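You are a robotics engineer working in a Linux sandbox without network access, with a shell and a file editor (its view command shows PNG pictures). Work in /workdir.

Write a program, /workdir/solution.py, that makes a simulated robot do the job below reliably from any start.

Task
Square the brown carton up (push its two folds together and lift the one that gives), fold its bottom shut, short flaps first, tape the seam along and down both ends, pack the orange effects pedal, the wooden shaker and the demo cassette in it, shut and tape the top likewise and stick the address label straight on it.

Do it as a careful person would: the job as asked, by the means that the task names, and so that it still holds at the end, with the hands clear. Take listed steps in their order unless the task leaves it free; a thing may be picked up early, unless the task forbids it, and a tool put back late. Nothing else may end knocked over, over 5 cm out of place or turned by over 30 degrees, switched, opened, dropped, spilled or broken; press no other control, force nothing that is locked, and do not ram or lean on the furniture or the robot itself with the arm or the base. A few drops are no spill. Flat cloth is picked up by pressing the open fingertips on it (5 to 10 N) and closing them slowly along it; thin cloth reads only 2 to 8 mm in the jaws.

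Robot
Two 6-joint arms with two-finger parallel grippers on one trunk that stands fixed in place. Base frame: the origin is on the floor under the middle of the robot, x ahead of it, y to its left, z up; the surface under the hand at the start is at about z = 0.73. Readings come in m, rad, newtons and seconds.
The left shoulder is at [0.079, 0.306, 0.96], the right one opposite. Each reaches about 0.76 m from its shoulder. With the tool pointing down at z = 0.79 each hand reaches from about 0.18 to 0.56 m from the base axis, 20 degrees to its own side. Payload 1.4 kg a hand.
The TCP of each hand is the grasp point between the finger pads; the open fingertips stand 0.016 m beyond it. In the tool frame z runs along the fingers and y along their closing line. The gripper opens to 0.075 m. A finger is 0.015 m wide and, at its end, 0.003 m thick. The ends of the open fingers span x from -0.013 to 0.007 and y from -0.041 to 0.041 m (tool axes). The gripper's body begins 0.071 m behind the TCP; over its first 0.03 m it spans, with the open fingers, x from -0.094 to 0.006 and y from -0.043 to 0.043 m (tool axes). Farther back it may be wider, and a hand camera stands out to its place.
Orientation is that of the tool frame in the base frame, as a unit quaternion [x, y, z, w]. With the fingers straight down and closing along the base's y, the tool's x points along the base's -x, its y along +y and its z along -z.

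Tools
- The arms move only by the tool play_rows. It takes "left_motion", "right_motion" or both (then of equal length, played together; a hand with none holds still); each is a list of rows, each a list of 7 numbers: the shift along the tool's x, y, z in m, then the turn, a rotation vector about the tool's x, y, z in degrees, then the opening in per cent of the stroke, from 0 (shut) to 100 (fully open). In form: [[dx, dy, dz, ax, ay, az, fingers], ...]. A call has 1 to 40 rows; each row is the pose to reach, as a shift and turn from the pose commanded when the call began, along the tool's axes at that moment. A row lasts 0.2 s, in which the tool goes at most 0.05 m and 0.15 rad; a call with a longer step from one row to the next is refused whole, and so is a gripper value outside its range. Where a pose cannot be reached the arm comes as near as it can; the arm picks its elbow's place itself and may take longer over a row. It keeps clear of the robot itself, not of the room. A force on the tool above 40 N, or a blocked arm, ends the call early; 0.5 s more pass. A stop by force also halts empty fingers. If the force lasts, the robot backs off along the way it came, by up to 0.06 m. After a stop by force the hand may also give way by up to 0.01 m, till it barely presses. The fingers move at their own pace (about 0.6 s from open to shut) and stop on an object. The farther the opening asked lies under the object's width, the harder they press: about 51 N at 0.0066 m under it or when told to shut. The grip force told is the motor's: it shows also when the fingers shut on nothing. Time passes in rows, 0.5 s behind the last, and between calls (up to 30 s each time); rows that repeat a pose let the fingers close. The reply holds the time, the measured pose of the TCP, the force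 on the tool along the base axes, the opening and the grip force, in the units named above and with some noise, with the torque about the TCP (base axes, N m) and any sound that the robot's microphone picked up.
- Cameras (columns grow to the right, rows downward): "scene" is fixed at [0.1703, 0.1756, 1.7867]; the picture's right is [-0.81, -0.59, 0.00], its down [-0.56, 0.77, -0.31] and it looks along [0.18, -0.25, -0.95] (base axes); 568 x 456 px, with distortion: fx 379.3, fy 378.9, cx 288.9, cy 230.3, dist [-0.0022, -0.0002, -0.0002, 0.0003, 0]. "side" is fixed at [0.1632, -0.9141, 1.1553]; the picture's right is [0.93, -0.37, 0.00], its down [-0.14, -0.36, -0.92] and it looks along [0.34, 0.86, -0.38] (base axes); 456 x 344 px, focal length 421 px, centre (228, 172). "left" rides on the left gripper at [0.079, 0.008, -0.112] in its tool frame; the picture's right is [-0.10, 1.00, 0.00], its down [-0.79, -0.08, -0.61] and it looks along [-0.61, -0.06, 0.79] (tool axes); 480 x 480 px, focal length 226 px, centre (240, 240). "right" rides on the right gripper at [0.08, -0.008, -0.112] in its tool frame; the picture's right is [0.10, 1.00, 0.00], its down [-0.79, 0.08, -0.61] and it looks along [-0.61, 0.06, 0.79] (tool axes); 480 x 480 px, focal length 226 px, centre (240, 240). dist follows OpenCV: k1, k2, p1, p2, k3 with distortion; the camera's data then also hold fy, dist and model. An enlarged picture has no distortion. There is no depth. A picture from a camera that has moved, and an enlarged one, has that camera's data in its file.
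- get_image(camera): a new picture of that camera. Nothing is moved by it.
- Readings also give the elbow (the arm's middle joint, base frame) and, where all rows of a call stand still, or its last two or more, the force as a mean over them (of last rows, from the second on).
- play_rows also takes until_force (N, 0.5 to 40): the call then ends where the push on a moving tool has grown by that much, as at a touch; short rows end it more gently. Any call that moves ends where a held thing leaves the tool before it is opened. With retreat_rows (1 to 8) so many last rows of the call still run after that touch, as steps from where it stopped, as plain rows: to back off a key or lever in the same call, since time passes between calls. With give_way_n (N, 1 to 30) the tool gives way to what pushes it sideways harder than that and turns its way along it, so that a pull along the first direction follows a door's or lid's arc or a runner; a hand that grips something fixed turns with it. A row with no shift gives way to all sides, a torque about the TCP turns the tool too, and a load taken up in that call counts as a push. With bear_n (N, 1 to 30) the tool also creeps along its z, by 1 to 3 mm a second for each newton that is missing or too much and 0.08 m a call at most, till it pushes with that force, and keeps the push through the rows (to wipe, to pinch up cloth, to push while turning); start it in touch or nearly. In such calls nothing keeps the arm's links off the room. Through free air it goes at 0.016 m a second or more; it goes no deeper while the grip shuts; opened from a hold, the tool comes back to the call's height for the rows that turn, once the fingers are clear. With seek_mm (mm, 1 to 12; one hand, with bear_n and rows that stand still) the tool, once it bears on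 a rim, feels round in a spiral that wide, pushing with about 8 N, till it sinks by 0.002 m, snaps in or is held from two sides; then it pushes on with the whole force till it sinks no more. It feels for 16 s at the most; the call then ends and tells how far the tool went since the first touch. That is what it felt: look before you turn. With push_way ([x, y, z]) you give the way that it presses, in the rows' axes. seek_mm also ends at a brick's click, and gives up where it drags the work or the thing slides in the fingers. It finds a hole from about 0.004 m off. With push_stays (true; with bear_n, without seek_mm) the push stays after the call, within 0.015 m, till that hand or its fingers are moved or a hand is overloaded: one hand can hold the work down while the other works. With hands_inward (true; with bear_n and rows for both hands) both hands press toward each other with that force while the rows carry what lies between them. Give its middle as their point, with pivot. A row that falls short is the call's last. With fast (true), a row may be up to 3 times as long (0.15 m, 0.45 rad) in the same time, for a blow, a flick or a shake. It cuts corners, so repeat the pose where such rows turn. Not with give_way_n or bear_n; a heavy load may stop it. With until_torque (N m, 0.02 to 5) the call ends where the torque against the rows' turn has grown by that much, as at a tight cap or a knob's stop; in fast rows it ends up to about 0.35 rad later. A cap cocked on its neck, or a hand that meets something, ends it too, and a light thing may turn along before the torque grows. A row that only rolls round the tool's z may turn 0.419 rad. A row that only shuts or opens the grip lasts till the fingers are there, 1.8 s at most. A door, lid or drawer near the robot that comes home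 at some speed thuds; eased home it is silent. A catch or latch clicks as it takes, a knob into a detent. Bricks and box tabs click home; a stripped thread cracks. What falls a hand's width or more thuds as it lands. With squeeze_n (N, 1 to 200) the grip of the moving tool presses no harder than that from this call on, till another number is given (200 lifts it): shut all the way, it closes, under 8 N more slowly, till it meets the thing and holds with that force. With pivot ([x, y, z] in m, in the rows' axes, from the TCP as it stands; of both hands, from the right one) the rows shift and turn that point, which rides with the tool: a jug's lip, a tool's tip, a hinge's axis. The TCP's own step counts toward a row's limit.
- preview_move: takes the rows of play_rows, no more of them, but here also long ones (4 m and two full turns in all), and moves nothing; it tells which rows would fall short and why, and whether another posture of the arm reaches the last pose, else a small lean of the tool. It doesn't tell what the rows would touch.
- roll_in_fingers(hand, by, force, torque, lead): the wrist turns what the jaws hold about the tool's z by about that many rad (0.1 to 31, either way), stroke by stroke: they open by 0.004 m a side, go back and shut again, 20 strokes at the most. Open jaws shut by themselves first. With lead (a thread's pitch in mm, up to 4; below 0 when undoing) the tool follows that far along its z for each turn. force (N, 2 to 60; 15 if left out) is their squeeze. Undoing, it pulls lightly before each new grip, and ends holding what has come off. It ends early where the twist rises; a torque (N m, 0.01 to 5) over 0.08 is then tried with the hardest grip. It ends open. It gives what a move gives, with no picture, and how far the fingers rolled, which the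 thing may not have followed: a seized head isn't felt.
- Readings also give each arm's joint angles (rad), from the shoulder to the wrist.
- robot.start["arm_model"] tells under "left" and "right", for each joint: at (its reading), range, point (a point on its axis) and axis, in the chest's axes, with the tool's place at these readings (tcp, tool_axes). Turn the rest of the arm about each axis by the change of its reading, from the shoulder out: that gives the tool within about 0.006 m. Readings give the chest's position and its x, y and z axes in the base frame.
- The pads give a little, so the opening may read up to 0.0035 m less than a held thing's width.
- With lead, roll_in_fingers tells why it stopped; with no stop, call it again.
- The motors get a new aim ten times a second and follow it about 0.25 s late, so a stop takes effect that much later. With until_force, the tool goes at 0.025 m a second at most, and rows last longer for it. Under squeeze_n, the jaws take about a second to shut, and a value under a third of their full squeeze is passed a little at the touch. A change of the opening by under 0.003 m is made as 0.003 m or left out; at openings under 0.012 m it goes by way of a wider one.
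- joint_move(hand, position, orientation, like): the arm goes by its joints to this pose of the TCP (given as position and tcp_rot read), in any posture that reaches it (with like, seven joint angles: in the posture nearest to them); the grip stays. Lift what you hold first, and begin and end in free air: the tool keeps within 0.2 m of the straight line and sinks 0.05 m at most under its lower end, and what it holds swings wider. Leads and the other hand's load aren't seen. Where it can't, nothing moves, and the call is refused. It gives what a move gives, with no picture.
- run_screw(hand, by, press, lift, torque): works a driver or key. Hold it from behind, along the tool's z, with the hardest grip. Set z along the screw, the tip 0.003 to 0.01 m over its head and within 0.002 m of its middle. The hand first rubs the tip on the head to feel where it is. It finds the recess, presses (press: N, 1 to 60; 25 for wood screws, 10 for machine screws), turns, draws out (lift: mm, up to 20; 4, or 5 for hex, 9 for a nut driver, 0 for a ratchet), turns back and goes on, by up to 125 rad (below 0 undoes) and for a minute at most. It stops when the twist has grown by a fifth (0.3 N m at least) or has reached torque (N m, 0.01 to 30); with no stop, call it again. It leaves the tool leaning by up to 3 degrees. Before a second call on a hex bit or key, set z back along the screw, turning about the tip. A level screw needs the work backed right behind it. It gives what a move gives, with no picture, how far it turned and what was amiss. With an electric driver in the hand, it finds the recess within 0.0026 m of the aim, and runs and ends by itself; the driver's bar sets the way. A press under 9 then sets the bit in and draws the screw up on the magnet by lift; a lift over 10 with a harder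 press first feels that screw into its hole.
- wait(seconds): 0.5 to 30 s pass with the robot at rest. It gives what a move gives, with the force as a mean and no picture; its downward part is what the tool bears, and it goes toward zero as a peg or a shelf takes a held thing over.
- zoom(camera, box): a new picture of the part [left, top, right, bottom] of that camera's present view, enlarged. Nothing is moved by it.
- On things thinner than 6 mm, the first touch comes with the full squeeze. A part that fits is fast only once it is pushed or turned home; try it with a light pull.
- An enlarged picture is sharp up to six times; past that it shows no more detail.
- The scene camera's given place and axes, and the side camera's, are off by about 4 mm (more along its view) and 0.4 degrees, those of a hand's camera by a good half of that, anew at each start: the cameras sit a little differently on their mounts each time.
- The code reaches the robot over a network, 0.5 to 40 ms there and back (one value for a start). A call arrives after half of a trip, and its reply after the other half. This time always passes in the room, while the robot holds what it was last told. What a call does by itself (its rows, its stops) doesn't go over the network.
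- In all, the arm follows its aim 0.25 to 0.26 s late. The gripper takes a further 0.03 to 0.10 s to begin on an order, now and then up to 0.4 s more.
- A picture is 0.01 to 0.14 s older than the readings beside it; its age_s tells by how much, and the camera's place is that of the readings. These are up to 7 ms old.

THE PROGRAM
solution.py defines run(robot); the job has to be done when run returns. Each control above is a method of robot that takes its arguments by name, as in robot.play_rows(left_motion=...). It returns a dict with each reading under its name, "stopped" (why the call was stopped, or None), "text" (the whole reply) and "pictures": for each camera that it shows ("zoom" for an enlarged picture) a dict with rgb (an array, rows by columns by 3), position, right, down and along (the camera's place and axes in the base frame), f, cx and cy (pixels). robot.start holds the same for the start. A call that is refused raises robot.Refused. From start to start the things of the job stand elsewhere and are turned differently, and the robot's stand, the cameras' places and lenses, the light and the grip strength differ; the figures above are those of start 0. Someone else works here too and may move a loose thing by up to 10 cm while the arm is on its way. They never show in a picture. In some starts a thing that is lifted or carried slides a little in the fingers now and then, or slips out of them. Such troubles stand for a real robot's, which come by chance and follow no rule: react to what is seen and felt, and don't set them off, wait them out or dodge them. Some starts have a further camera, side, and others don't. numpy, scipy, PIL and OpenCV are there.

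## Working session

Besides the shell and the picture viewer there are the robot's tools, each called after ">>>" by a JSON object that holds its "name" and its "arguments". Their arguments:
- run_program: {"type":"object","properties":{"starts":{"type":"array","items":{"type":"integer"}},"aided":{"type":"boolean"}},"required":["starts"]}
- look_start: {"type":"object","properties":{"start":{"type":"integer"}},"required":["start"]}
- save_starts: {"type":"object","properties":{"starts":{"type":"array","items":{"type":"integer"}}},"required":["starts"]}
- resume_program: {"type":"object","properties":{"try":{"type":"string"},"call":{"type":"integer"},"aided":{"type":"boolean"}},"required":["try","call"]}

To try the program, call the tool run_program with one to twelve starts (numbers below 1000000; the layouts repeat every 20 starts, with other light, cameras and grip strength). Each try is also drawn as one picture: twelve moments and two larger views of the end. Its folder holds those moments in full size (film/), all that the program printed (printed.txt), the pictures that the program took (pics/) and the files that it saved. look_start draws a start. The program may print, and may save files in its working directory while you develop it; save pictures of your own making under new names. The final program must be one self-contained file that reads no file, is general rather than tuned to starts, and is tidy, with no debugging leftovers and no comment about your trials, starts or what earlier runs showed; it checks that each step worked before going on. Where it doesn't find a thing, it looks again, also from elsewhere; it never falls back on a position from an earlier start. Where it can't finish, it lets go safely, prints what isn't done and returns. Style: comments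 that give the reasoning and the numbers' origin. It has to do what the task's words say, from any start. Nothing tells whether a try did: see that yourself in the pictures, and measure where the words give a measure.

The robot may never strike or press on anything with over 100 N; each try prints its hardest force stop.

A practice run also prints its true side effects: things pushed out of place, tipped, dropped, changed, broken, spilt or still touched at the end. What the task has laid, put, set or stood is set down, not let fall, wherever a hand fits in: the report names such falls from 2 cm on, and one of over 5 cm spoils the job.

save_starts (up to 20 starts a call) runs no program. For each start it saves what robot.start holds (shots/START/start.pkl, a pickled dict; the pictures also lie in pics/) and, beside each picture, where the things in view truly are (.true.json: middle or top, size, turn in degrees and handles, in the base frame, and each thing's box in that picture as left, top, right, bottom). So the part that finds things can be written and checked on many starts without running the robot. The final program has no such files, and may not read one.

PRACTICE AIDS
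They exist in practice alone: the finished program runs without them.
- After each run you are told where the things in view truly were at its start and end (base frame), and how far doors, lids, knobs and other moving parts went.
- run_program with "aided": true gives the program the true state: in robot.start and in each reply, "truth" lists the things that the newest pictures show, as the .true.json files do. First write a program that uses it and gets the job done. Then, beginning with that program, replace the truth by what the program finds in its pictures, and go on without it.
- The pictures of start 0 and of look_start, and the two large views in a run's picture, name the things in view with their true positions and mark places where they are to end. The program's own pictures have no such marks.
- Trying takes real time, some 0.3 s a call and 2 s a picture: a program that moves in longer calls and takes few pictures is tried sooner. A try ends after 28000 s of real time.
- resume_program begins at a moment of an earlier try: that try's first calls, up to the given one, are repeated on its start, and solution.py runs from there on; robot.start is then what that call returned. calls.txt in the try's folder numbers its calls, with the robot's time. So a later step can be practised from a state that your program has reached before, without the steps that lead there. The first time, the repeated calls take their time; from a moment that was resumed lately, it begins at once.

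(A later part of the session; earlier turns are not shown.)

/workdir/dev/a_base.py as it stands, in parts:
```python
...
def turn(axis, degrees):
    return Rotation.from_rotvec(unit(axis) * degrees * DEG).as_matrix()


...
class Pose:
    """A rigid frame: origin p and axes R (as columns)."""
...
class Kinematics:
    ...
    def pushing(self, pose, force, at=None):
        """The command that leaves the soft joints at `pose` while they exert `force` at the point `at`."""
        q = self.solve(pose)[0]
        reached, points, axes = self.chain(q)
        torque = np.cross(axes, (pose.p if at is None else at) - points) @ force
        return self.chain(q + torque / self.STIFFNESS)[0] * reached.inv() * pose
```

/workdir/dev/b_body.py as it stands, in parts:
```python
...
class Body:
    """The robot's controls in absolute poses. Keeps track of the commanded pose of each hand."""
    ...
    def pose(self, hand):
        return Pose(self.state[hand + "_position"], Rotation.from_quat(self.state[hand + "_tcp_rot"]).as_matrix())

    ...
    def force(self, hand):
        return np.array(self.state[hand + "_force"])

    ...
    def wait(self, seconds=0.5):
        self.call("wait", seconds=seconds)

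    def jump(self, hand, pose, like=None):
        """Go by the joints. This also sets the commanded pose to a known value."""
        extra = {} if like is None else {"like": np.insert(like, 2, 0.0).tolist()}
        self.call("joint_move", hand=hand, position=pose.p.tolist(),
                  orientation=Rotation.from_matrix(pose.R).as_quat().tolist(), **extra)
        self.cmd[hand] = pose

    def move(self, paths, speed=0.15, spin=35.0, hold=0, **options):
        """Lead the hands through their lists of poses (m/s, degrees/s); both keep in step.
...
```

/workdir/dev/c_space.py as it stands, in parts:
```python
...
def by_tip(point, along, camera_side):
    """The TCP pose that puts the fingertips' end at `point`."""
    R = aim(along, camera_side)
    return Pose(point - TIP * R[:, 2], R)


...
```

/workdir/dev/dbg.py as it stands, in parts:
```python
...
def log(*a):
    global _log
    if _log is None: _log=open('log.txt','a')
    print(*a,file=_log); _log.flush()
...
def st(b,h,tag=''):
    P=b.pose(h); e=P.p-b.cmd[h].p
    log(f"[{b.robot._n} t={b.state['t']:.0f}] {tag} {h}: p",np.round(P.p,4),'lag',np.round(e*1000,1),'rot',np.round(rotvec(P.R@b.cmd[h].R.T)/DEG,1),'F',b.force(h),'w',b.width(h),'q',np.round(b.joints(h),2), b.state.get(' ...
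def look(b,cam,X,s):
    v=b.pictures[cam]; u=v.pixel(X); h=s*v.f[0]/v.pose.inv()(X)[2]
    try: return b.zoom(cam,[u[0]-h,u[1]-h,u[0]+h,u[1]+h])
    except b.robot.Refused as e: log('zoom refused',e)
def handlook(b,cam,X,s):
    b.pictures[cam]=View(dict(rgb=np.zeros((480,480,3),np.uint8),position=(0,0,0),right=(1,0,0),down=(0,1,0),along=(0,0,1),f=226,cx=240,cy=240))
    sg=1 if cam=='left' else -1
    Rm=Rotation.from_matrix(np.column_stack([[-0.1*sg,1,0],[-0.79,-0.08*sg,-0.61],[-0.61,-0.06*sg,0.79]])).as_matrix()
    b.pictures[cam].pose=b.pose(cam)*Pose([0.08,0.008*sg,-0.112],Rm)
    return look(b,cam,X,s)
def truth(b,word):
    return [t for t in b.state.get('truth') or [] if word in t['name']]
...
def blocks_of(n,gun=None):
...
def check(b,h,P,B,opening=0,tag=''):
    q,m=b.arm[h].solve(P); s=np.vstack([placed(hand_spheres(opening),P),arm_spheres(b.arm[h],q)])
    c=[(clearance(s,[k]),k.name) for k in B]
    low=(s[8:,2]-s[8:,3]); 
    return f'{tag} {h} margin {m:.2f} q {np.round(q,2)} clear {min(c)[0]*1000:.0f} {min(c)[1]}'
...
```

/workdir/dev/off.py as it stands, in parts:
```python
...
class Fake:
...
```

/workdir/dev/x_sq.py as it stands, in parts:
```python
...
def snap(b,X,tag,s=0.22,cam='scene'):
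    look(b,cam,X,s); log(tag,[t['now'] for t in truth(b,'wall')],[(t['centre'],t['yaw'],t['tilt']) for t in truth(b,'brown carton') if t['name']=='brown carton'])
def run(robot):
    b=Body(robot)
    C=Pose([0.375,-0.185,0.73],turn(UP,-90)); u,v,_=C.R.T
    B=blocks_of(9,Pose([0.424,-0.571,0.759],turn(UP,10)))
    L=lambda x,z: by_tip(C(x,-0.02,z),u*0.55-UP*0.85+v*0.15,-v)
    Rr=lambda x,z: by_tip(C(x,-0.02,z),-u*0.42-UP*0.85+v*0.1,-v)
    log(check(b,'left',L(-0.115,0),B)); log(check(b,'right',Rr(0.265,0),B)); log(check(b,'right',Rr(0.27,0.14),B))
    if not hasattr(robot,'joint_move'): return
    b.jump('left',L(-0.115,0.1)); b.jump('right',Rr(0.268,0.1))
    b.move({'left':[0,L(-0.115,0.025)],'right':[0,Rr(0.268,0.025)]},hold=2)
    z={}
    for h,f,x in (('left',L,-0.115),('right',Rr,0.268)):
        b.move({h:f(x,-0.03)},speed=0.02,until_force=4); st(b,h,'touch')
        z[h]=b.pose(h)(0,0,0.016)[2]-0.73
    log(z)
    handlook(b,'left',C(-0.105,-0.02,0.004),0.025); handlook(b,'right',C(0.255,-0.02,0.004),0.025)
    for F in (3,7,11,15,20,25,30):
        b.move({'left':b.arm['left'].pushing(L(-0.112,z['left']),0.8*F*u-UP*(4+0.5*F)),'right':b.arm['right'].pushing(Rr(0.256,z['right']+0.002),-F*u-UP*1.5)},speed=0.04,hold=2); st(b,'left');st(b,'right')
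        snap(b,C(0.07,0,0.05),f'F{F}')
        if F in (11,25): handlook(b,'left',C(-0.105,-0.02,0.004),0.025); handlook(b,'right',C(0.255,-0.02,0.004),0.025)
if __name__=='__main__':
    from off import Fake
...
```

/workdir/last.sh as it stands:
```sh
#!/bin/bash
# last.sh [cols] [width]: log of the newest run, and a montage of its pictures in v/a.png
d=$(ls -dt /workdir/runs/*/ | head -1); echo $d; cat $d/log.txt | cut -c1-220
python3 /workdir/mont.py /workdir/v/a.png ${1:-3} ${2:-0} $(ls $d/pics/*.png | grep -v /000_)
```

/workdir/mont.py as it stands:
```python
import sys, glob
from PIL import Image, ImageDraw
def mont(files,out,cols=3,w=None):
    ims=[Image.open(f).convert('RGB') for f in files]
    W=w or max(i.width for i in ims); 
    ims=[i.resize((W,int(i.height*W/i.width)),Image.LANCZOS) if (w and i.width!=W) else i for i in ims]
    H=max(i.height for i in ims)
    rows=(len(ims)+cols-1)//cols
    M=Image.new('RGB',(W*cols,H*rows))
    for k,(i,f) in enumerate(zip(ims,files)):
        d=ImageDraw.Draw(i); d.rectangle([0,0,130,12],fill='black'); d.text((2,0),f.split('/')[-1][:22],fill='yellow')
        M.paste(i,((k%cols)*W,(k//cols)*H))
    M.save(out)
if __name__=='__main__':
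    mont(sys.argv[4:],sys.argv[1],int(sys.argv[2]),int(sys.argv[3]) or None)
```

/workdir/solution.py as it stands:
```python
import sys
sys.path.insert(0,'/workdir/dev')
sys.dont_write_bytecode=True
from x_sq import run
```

View /workdir/v/a.png

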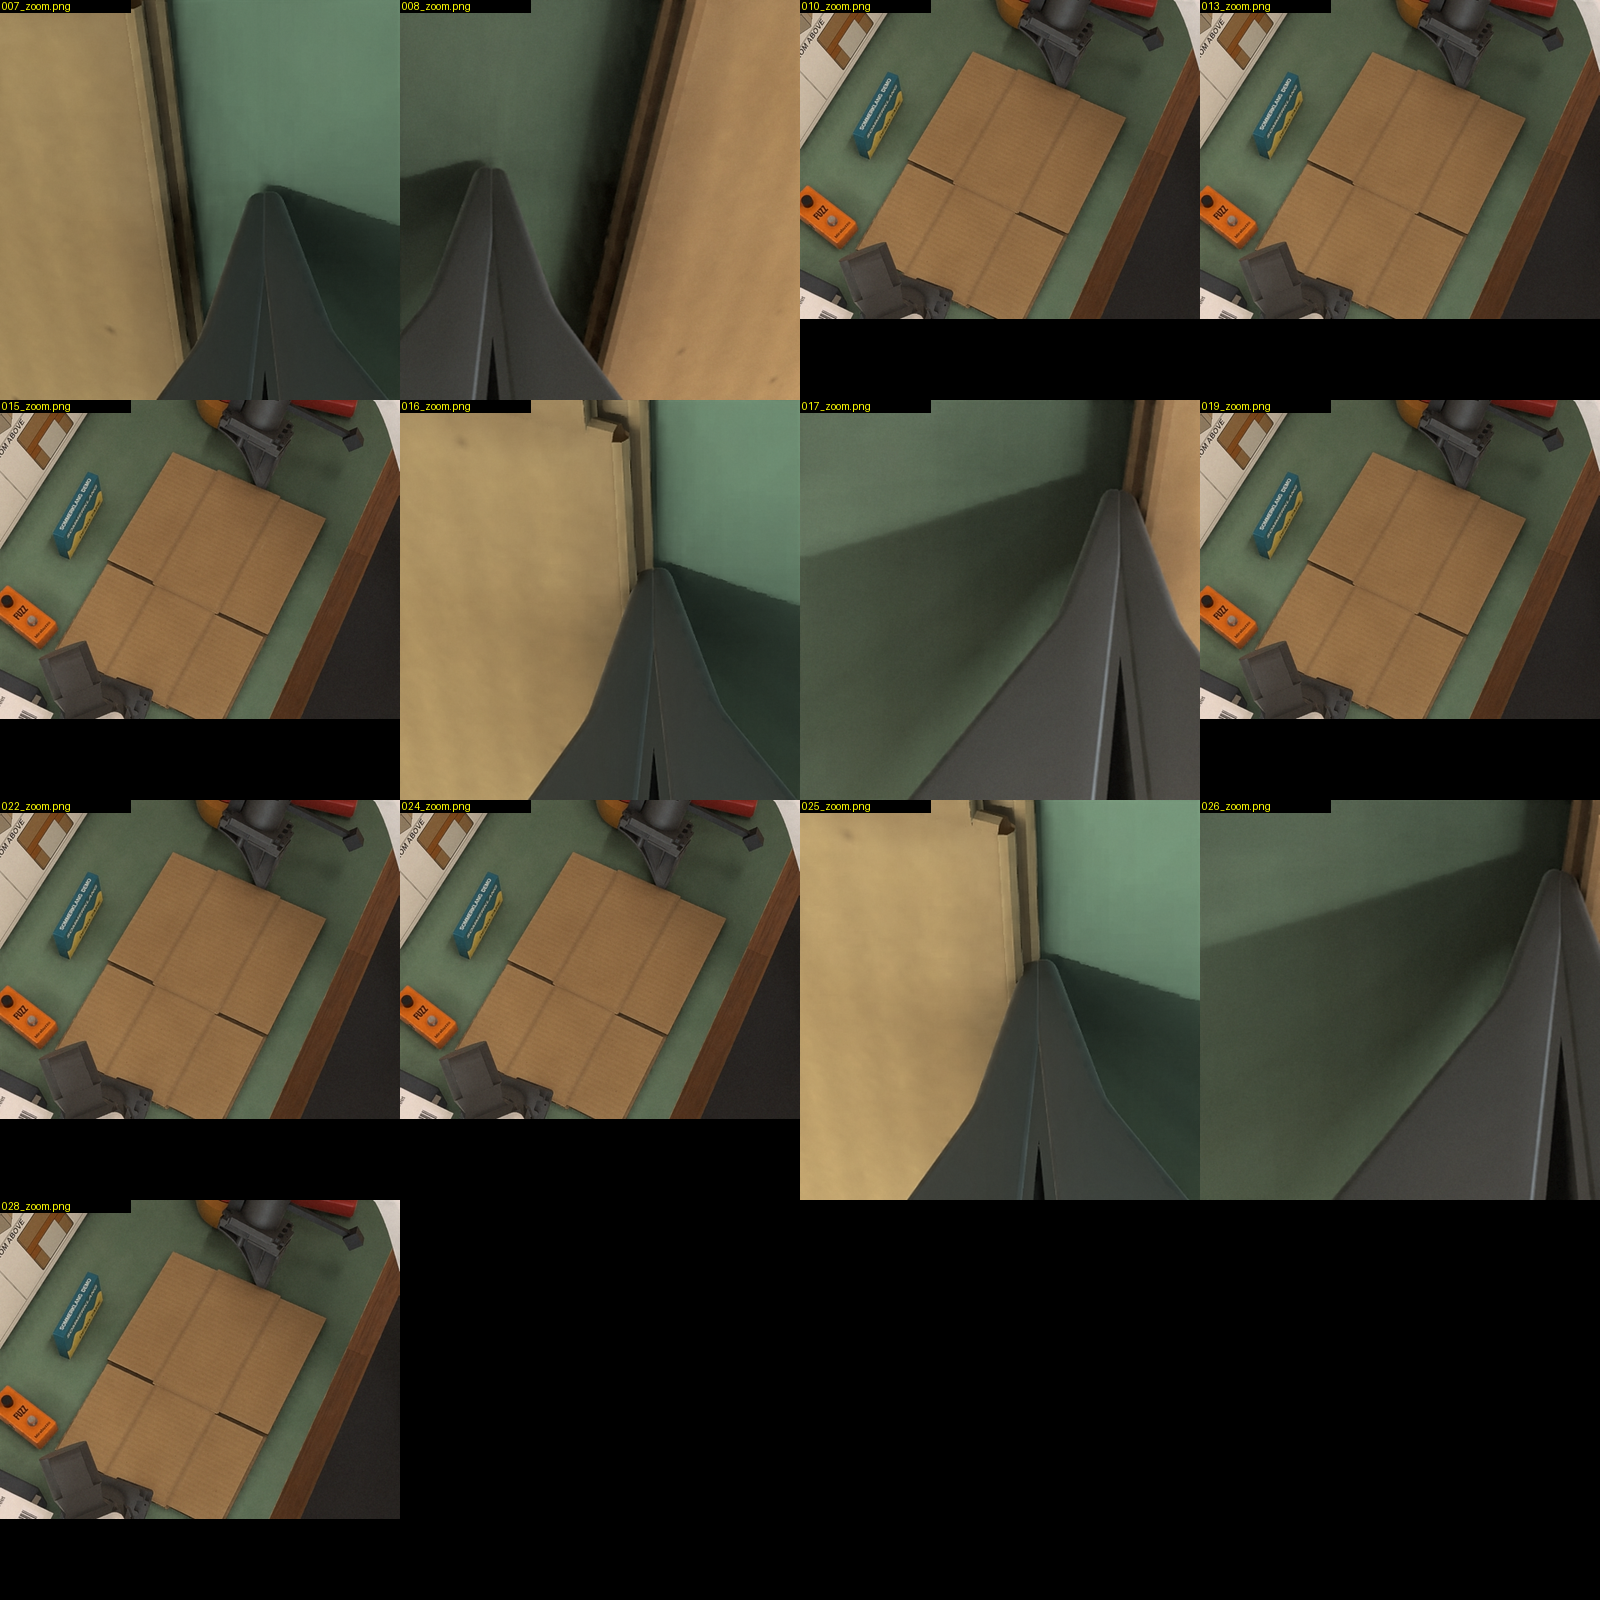

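>>> {"name": "run_program", "arguments": {"starts": [9], "aided": true}}

```text
start 9: the program ran to its end; ended at 22 s after 25 calls; force stops 0; side effects: pk carton is still touched; pk carton right is still touched; picture: runs/014_start9/film.png
truly, at the start (base frame, m): brown carton middle [0.375, -0.185, 0.732], turned -90.0 degrees; orange effects pedal middle [0.564, -0.095, 0.749], turned -102.0 degrees; brown carton inside top [0.33, -0.185, 0.808], turned -90.0 degrees; wooden shaker middle [0.364, 0.108, 0.748], turned -13.0 degrees; demo cassette middle [0.565, -0.26, 0.765], turned -88.0 degrees; address label middle [0.5, 0.055, 0.805], turned -90.0 degrees; woofer middle [0.315, 0.365, 0.759], turned -90.0 degrees; brass thumb nut middle [0.295, 0.463, 0.737], turned -90.0 degrees; brass thumb nut middle [0.35, 0.463, 0.737], turned -90.0 degrees; woofer ring middle [0.315, 0.245, 0.735], turned -90.0 degrees; plywood frame middle [0.49, 0.385, 0.742], turned 0.0 degrees; brown carton left bottom flap middle [0.29, -0.155, 0.738], turned to 0.0 degrees (shut 90.0, open 0.0); brown carton front bottom flap middle [0.286, -0.185, 0.732], turned to 0.0 degrees (shut 90.0, open 0.0); brown carton left wall middle [0.375, -0.155, 0.738], turned to 2.0 degrees (shut 90.0, open 0.0); brown carton back bottom flap middle [0.286, -0.335, 0.741], turned to 0.0 degrees (shut 90.0, open 0.0); brown carton back wall middle [0.375, -0.335, 0.741], turned to 178.0 degrees (shut 90.0, open 0.0)
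truly, at the end (base frame, m): brown carton middle [0.376, -0.174, 0.732], turned -91.0 degrees; orange effects pedal middle [0.564, -0.095, 0.749], turned -102.0 degrees; brown carton inside top [0.332, -0.173, 0.808], turned -91.0 degrees; wooden shaker middle [0.364, 0.108, 0.748], turned -13.0 degrees; demo cassette middle [0.565, -0.26, 0.765], turned -88.0 degrees; address label middle [0.5, 0.055, 0.805], turned -90.0 degrees; brown carton left wall middle [0.377, -0.144, 0.739], turned to 2.8 degrees (shut 90.0, open 0.0); brown carton right wall middle [0.372, -0.355, 0.735], turned to 2.8 degrees (shut 90.0, open 0.0); brown carton left bottom flap middle [0.292, -0.142, 0.739], turned to 0.0 degrees (shut 90.0, open 0.0); brown carton right bottom flap middle [0.288, -0.353, 0.735], turned to -0.0 degrees (shut 90.0, open 0.0); brown carton back wall middle [0.373, -0.324, 0.743], turned to 177.2 degrees (shut 90.0, open 0.0); brown carton front bottom flap middle [0.288, -0.172, 0.732], turned to 0.0 degrees (shut 90.0, open 0.0); brown carton back bottom flap middle [0.284, -0.322, 0.743], turned to 0.0 degrees (shut 90.0, open 0.0); brown carton right top flap middle [0.457, -0.356, 0.735], turned to -0.0 degrees (shut 90.0, open 0.0); brown carton left top flap middle [0.462, -0.146, 0.739], turned to 0.0 degrees (shut 90.0, open 0.0); brown carton back top flap middle [0.462, -0.326, 0.743], turned to 0.0 degrees (shut 90.0, open 0.0)
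truly, parts that move: brown carton left bottom flap turns from 90 (shut) to 0 (open) degrees: 0 at the start, 0 to 0 on the way, 0 at the end; brown carton front bottom flap turns from 90 (shut) to 0 (open) degrees: 0 at the start, 0 to 0 on the way, 0 at the end; brown carton left wall turns from 90 (shut) to 0 (open) degrees: 2 at the start, 2 to 2.8 on the way, 2.8 at the end; brown carton back bottom flap turns from 90 (shut) to 0 (open) degrees: 0 at the start, 0 to 0 on the way, 0 at the end; brown carton back wall turns from 90 (shut) to 0 (open) degrees: 178 at the start, 177.2 to 178 on the way, 177.2 at the end; brown carton left top flap turns from 90 (shut) to 0 (open) degrees: 0 at the start, 0 to 0 on the way, 0 at the end; brown carton front top flap turns from 90 (shut) to 0 (open) degrees: 0 at the start, 0 to 0 on the way, 0 at the end; brown carton back top flap turns from 90 (shut) to 0 (open) degrees: 0 at the start, 0 to 0 on the way, 0 at the end
```

```bash
cd /workdir; ./last.sh 4 400 | tail -22
```

```text
{'left': np.float64(0.007779286191461066), 'right': np.float64(0.0014822068198169225)}
[9 t=11]  left: p [ 0.3506 -0.0626  0.7501] lag [ 7.8 -5.5 15.2] rot [-2.2 -1.1 -0.1] F [-0.2  2.3  4.9] w 0.0 q [ 0.72  0.79  1.86 -0.    1.26  0.84] 
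[9 t=11]  right: p [ 0.3475 -0.4371  0.7485] lag [-0.4 -3.5  1. ] rot [-0.9 -0.1 -0.1] F [-0.2 -0.3  0. ] w 0.0 q [-0.6   0.83  1.72  0.82  1.12 -0.62] 
F3 [2.0, 2.0, 178.0] [([0.376, -0.176, 0.732], -91.0, 0)]
[11 t=13]  left: p [ 0.3502 -0.063   0.7501] lag [ 8.7  2.9 13.5] rot [-0.8 -0.5  0.6] F [-1.   6.   7.4] w 0.0 q [ 0.72  0.79  1.86 -0.    1.26  0.84] 
[11 t=13]  right: p [ 0.3475 -0.4349  0.7491] lag [  6.5 -21.7  -3.8] rot [-5.2 -2.2  0.7] F [ 1.2 -4.1 -0.6] w 0.0 q [-0.6   0.83  1.72  0.82  1.11 -0.62] 
F7 [2.0, 2.0, 178.0] [([0.377, -0.175, 0.732], -91.0, 0)]
[13 t=15]  left: p [ 0.3501 -0.0639  0.7502] lag [10.1 10.7 11.7] rot [1.1 0.  1.1] F [0.  7.3 8.5] w 0.0 q [0.72 0.79 1.85 0.01 1.26 0.84] 
[13 t=15]  right: p [ 0.3471 -0.4334  0.7493] lag [ 12.7 -39.6 -10.4] rot [-9.3 -4.4  1.6] F [ 0.3 -7.2 -0.3] w 0.0 q [-0.6   0.83  1.72  0.82  1.11 -0.61] 
F11 [2.0, 2.0, 178.0] [([0.376, -0.175, 0.732], -91.0, 0)]
[17 t=16]  left: p [ 0.3498 -0.0643  0.7502] lag [11.5 18.9  9.7] rot [2.5 0.3 1.8] F [ 0.3  9.4 10.5] w 0.0 q [0.72 0.79 1.85 0.   1.26 0.84] 
[17 t=16]  right: p [ 0.3469 -0.432   0.7494] lag [ 18.7 -56.6 -18.3] rot [-13.5  -6.8   2.6] F [  0.1 -11.8  -0.7] w 0.0 q [-0.6   0.83  1.72  0.82  1.1  -0.61] 
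F15 [2.0, 2.0, 178.0] [([0.376, -0.175, 0.732], -91.0, 0)]
[19 t=18]  left: p [ 0.3496 -0.0649  0.7503] lag [13.9 28.9  7.1] rot [4.3 0.9 2.5] F [ 0.7 14.  14.7] w 0.0 q [0.72 0.79 1.85 0.   1.26 0.84] 
[19 t=18]  right: p [ 0.3471 -0.4305  0.75  ] lag [ 26.  -76.6 -29.3] rot [-18.6 -10.    4.2] F [  0.3 -16.7  -0.5] w 0.0 q [-0.6   0.83  1.72  0.83  1.1  -0.61] 
F20 [2.0, 2.0, 178.0] [([0.376, -0.174, 0.732], -91.0, 0)]
[21 t=20]  left: p [ 0.3493 -0.0658  0.7503] lag [16.5 38.5  4.2] rot [6.1 1.2 3.4] F [ 0.8 18.  16.2] w 0.0 q [0.72 0.79 1.85 0.   1.26 0.84] 
[21 t=20]  right: p [ 0.3453 -0.4283  0.7502] lag [ 30.2 -94.1 -42.1] rot [-23.2 -13.2   6. ] F [ -1.  -19.9   0.3] w 0.0 q [-0.59  0.83  1.73  0.83  1.1  -0.61] 
F25 [2.0, 2.0, 178.0] [([0.376, -0.174, 0.732], -91.0, 0)]
[25 t=22]  left: p [ 0.3487 -0.0662  0.7502] lag [19.2 48.4  1. ] rot [7.9 1.6 4.4] F [-0.3 23.1 17.9] w 0.0 q [ 0.73  0.79  1.85 -0.    1.26  0.84] 
[25 t=22]  right: p [ 0.3454 -0.4269  0.7515] lag [  35.1 -110.7  -54.9] rot [-27.8 -16.7   7.9] F [ -0.8 -24.2  -0.6] w 0.0 q [-0.59  0.83  1.72  0.84  1.09 -0.61] 
F30 [2.8, 2.8, 177.2] [([0.376, -0.174, 0.732], -91.0, 0)]
```

```bash
cd /workdir; python3 - <<'EOF'
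s=open('dev/x_sq.py').read()
i=s.index("    handlook(b,'left'"); j=s.index("if __name__")
s=s[:i]+'''    for F,dz in ((7,0.002),(13,0.002),(13,0.014),(16,0.014),(19,0.014),(22,0.014),(25,0.014),(28,0.014)):
        b.move({'left':b.arm['left'].pushing(L(-0.114,z['left']),0.8*F*u-UP*(4+0.5*F)),'right':b.arm['right'].pushing(Rr(0.246,z['right']+dz),-F*u-UP*(1.5 if dz<0.01 else 0))},speed=0.04,hold=2); st(b,'right')
        snap(b,C(0.07,0,0.05),f'F{F}',cam='side')
        if truth(b,'t wall')[0]['now']>8: break
    for th in (60,90):
        t=th*DEG; r=0.11
        b.move({'right':Rr(0.105-0.012+r*np.cos(t),z['right']+r*np.sin(t)-0.004),'left':b.arm['left'].pushing(L(-0.114,z['left']),-UP*6)},speed=0.05); st(b,'left');st(b,'right')
        snap(b,C(0.07,0,0.05),f'th{th}',cam='side')
    b.move({'right':Rr(0.27,0.14)},speed=0.1); b.wait(1)
    snap(b,C(0.07,0,0.05),f'released',cam='side')
'''+s[j:]
open('dev/x_sq.py','w').write(s)
EOF
```

```text
(no output)
```

>>> {"name": "run_program", "arguments": {"starts": [9], "aided": true}}

```text
start 9: the program ran to its end; ended at 31 s after 28 calls; force stops 0; side effects: none; picture: runs/015_start9/film.png
truly, at the start (base frame, m): brown carton middle [0.375, -0.185, 0.732], turned -90.0 degrees; orange effects pedal middle [0.564, -0.095, 0.749], turned -102.0 degrees; brown carton inside top [0.33, -0.185, 0.808], turned -90.0 degrees; wooden shaker middle [0.364, 0.108, 0.748], turned -13.0 degrees; demo cassette middle [0.565, -0.26, 0.765], turned -88.0 degrees; address label middle [0.5, 0.055, 0.805], turned -90.0 degrees; woofer middle [0.315, 0.365, 0.759], turned -90.0 degrees; brass thumb nut middle [0.295, 0.463, 0.737], turned -90.0 degrees; brass thumb nut middle [0.35, 0.463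, 0.737], turned -90.0 degrees; woofer ring middle [0.315, 0.245, 0.735], turned -90.0 degrees; plywood frame middle [0.49, 0.385, 0.742], turned 0.0 degrees; brown carton left bottom flap middle [0.29, -0.155, 0.738], turned to 0.0 degrees (shut 90.0, open 0.0); brown carton front bottom flap middle [0.286, -0.185, 0.732], turned to 0.0 degrees (shut 90.0, open 0.0); brown carton left wall middle [0.375, -0.155, 0.738], turned to 2.0 degrees (shut 90.0, open 0.0); brown carton back bottom flap middle [0.286, -0.335, 0.741], turned to 0.0 degrees (shut 90.0, open 0.0); brown carton back wall middle [0.375, -0.335, 0.741], turned to 178.0 degrees (shut 90.0, open 0.0)
truly, at the end (base frame, m): orange effects pedal middle [0.568, -0.091, 0.749], turned -106.0 degrees; brown carton inside top [0.333, -0.167, 0.809], turned -90.0 degrees; wooden shaker middle [0.364, 0.108, 0.748], turned -13.0 degrees; demo cassette middle [0.565, -0.26, 0.765], turned -88.0 degrees; address label middle [0.5, 0.055, 0.805], turned -90.0 degrees; brown carton left wall middle [0.378, -0.137, 0.738], turned to 2.0 degrees (shut 90.0, open 0.0); brown carton left bottom flap middle [0.293, -0.136, 0.738], turned to 0.1 degrees (shut 90.0, open 0.0); brown carton front bottom flap middle [0.289, -0.166, 0.732], turned to -0.1 degrees (shut 90.0, open 0.0); brown carton left top flap middle [0.463, -0.137, 0.738], turned to 0.1 degrees (shut 90.0, open 0.0); brown carton front top flap middle [0.467, -0.167, 0.732], turned to 0.0 degrees (shut 90.0, open 0.0); red tape gun middle [0.424, -0.571, 0.759], turned 10.0 degrees; brown carton right wall middle [0.377, -0.347, 0.734], turned to 2.0 degrees (shut 90.0, open 0.0); brown carton right bottom flap middle [0.292, -0.346, 0.734], turned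 to 0.0 degrees (shut 90.0, open 0.0); label feeder middle [0.526, 0.055, 0.767], turned -90.0 degrees; brown carton back wall middle [0.377, -0.317, 0.741], turned to 178.0 degrees (shut 90.0, open 0.0); brown carton back bottom flap middle [0.288, -0.316, 0.741], turned to 0.4 degrees (shut 90.0, open 0.0)
truly, parts that move: brown carton left bottom flap turns from 90 (shut) to 0 (open) degrees: 0 at the start, 0 to 0.1 on the way, 0.1 at the end; brown carton front bottom flap turns from 90 (shut) to 0 (open) degrees: 0 at the start, -0.1 to 0 on the way, -0.1 at the end; brown carton left wall turns from 90 (shut) to 0 (open) degrees: 2 at the start, 2 to 2 on the way, 2 at the end; brown carton back bottom flap turns from 90 (shut) to 0 (open) degrees: 0 at the start, 0 to 0.4 on the way, 0.4 at the end; brown carton back wall turns from 90 (shut) to 0 (open) degrees: 178 at the start, 178 to 178 on the way, 178 at the end; brown carton left top flap turns from 90 (shut) to 0 (open) degrees: 0 at the start, 0 to 0.1 on the way, 0.1 at the end; brown carton front top flap turns from 90 (shut) to 0 (open) degrees: 0 at the start, 0 to 0 on the way, 0 at the end; brown carton back top flap turns from 90 (shut) to 0 (open) degrees: 0 at the start, 0 to 0 on the way, 0 at the end
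```

```bash
cd /workdir; ./last.sh 4 400 | tail -24
```

```text
{'left': np.float64(0.007699856291111473), 'right': np.float64(0.0011990425444676767)}
[7 t=12]  right: p [ 0.3515 -0.4336  0.7473] lag [ 10.6 -29.8  -5.4] rot [-6.2 -3.7  0.7] F [ 0.2 -6.8  0.8] w 0.0 q [-0.59  0.81  1.75  0.77  1.11 -0.61] 
F7 [2.0, 2.0, 178.0] [([0.377, -0.174, 0.732], -90.0, 0)]
[9 t=14]  right: p [ 0.3524 -0.4318  0.7474] lag [ 21.5 -56.3 -15.8] rot [-12.7  -7.2   1.7] F [  0.7 -10.7  -0.3] w 0.0 q [-0.59  0.81  1.76  0.76  1.11 -0.6 ] 
F13 [2.0, 2.0, 178.0] [([0.378, -0.174, 0.732], -90.0, 0)]
[11 t=15]  right: p [ 0.3525 -0.4314  0.7594] lag [ 20.4 -56.5 -19.3] rot [-13.1  -7.2   2. ] F [ -0.2 -10.5  -0.2] w 0.0 q [-0.58  0.78  1.75  0.8   1.11 -0.6 ] 
F13 [2.0, 2.0, 178.0] [([0.378, -0.174, 0.735], -90.0, 2)]
[13 t=17]  right: p [ 0.3526 -0.4302  0.7626] lag [ 24.9 -68.4 -22.5] rot [-16.1  -8.8   2.7] F [ -1.2 -12.8   0.4] w 0.0 q [-0.58  0.77  1.75  0.81  1.11 -0.59] 
F16 [2.0, 2.0, 178.0] [([0.378, -0.174, 0.736], -90.0, 2)]
[15 t=18]  right: p [ 0.3529 -0.4293  0.7642] lag [ 29.4 -80.1 -27.7] rot [-19.2 -10.7   3.5] F [ -0.3 -16.1   0.2] w 0.0 q [-0.58  0.77  1.75  0.82  1.1  -0.59] 
F19 [2.0, 2.0, 178.0] [([0.378, -0.174, 0.737], -90.0, 3)]
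[17 t=20]  right: p [ 0.3521 -0.4275  0.7649] lag [ 32.3 -90.2 -34.4] rot [-22.  -12.3   4.5] F [ -0.3 -17.8   0.4] w 0.0 q [-0.58  0.77  1.75  0.82  1.1  -0.59] 
F22 [2.0, 2.0, 178.0] [([0.378, -0.173, 0.737], -90.0, 3)]
[19 t=21]  right: p [ 0.3511 -0.4262  0.7657] lag [  34.7 -100.3  -41.5] rot [-24.7 -14.1   5.5] F [  0.1 -20.5   1.3] w 0.0 q [-0.58  0.77  1.75  0.83  1.1  -0.59] 
F25 [2.0, 2.0, 178.0] [([0.378, -0.173, 0.737], -90.0, 3)]
[21 t=22]  right: p [ 0.3512 -0.4252  0.7658] lag [  37.7 -110.   -49.6] rot [-27.4 -16.2   6.6] F [ -0.4 -23.2   2. ] w 0.0 q [-0.58  0.77  1.75  0.83  1.1  -0.59] 
F28 [2.0, 2.0, 178.0] [([0.378, -0.173, 0.737], -90.0, 3)]
[23 t=25]  left: p [ 0.3505 -0.055   0.7493] lag [ 11.7 -13.7  23.7] rot [-3.8 -1.6 -0.1] F [0.  2.  7.5] w 0.0 q [0.71 0.78 1.86 0.03 1.27 0.83] 
[23 t=25]  right: p [ 0.3885 -0.4066  0.8363] lag [ 35.2 -66.6  -0.4] rot [-15.2  -8.8  -0.2] F [  0.3 -11.4   2.5] w 0.0 q [-0.4   0.42  1.91  0.66  1.29 -0.4 ] 
th60 [2.0, 2.0, 178.0] [([0.389, -0.16, 0.758], -84.0, 14)]
[25 t=26]  left: p [ 0.3503 -0.0534  0.7493] lag [ 11.5 -12.1  23.7] rot [-3.7 -1.   0.7] F [-1.2  4.2 10.4] w 0.0 q [0.7  0.78 1.86 0.03 1.26 0.84] 
[25 t=26]  right: p [ 0.4292 -0.384   0.868 ] lag [ 75.9 -99.   16.5] rot [-21.7 -18.5  -3.1] F [  3.3 -17.6   5.8] w 0.0 q [-0.28  0.3   1.96  0.5   1.38 -0.26] 
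th90 [2.0, 2.0, 178.0] [([0.401, -0.152, 0.767], -77.0, 20)]
released [2.0, 2.0, 178.0] [([0.378, -0.167, 0.732], -90.0, 0)]
```

```bash
cd /workdir; cat > dev/x_sq.py <<'EOF'
from dbg import *
def snap(b,X,tag,s=0.22,cam='scene'):
    look(b,cam,X,s); log(tag,[t['now'] for t in truth(b,'wall')],[(t['centre'],t['yaw'],t['tilt']) for t in truth(b,'brown carton') if t['name']=='brown carton'], b.force('right'), b.pose('right').p)
def run(robot):
    b=Body(robot)
    C=Pose([0.375,-0.185,0.73],turn(UP,-90))
    B=blocks_of(9,Pose([0.424,-0.571,0.759],turn(UP,10)))
    for aL,aR in [(25,-12),(-10,-12),(-10,20),(25,0)]:
        u,v,_=C.R.T
        L=lambda x,z: by_tip(C(x,0,z),u*np.tan(aL*DEG)-UP+v*0.1,-v)
        Rr=lambda x,z: by_tip(C(x,0,z),-u*np.tan(aR*DEG)-UP+v*0.1,-v)
        log(aL,aR,check(b,'left',L(-0.115,0.08),B),check(b,'right',Rr(0.265,0.08),B))
        if not hasattr(robot,'joint_move'): continue
        b.jump('left',L(-0.122,0.08)); b.jump('right',Rr(0.272,0.08))
        b.move({'left':[0,L(-0.122,0.02)],'right':[0,Rr(0.272,0.02)]},hold=2)
        z={}
        for h,f,x in (('left',L,-0.122),('right',Rr,0.272)):
            b.move({h:f(x,-0.03)},speed=0.02,until_force=4)
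            z[h]=b.pose(h)(0,0,0.016)[2]-0.73
        log(z)
        for F in (4,8,12,16,20,24):
            b.move({'left':b.arm['left'].pushing(L(-0.114,z['left']),0.8*F*u-UP*(4+0.5*F)),'right':b.arm['right'].pushing(Rr(0.25,z['right']+0.001),-F*u-UP*0.5)},speed=0.05,hold=2)
            snap(b,C(0.07,0,0.05),f'F{F}',cam='side')
            if [t['now'] for t in truth(b,'t wall')][0]>2.3: break
        b.move({'left':[L(-0.122,z['left']+0.002),L(-0.13,0.08)],'right':[Rr(0.28,z['right']+0.003),Rr(0.28,0.08)]},speed=0.1,hold=2)
        snap(b,C(0.0,0,0.05),'rel')
        t=[t for t in truth(b,'brown carton') if t['name']=='brown carton'][0]
        C=Pose([*t['centre'][:2],0.73],turn(UP,t['yaw']))
if __name__=='__main__':
    from off import Fake
    import dbg; log=print; run(Fake(9))
EOF
cd dev; python3 x_sq.py
```

```text
25 -12  left margin 0.99 q [0.71 0.73 1.53 0.52 1.31 0.77] clear 65 label  right margin 0.92 q [-0.32  0.44  1.93  0.61  1.74 -0.34] clear 68 roll
-10 -12  left margin -0.34 q [0.87 1.37 0.24 1.61 1.76 0.87] clear 96 feeder  right margin 0.92 q [-0.32  0.44  1.93  0.61  1.74 -0.34] clear 68 roll
-10 20  left margin -0.34 q [0.87 1.37 0.24 1.61 1.76 0.87] clear 96 feeder  right margin 0.55 q [-0.56  0.67  1.59  0.99  1.23 -0.56] clear 63 roll
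25 0  left margin 0.99 q [0.71 0.73 1.53 0.52 1.31 0.77] clear 65 label  right margin 0.81 q [-0.41  0.49  1.83  0.73  1.53 -0.41] clear 67 roll
```

```bash
cd /workdir; ls; cat go.sh last.sh; wc -l dev/*.py
```

```text
dev
go.sh
last.sh
mont.py
pics
runs
shots
solution.py
start0
v
#!/bin/bash
# go.sh module : make solution.py a stub that runs dev/<module>.run
cat > /workdir/solution.py <<EOT
import sys
sys.path.insert(0,'/workdir/dev')
sys.dont_write_bytecode=True
from $1 import run
EOT
#!/bin/bash
# last.sh [cols] [width]: log of the newest run, and a montage of its pictures in v/a.png
d=$(ls -dt /workdir/runs/*/ | head -1); echo $d; cat $d/log.txt | cut -c1-220
python3 /workdir/mont.py /workdir/v/a.png ${1:-3} ${2:-0} $(ls $d/pics/*.png | grep -v /000_)
  152 dev/a_base.py
  132 dev/b_body.py
   63 dev/c_space.py
   55 dev/dbg.py
   26 dev/off.py
   14 dev/x_grip.py
   18 dev/x_gunlook.py
   16 dev/x_k.py
   31 dev/x_sq.py
  507 total
```

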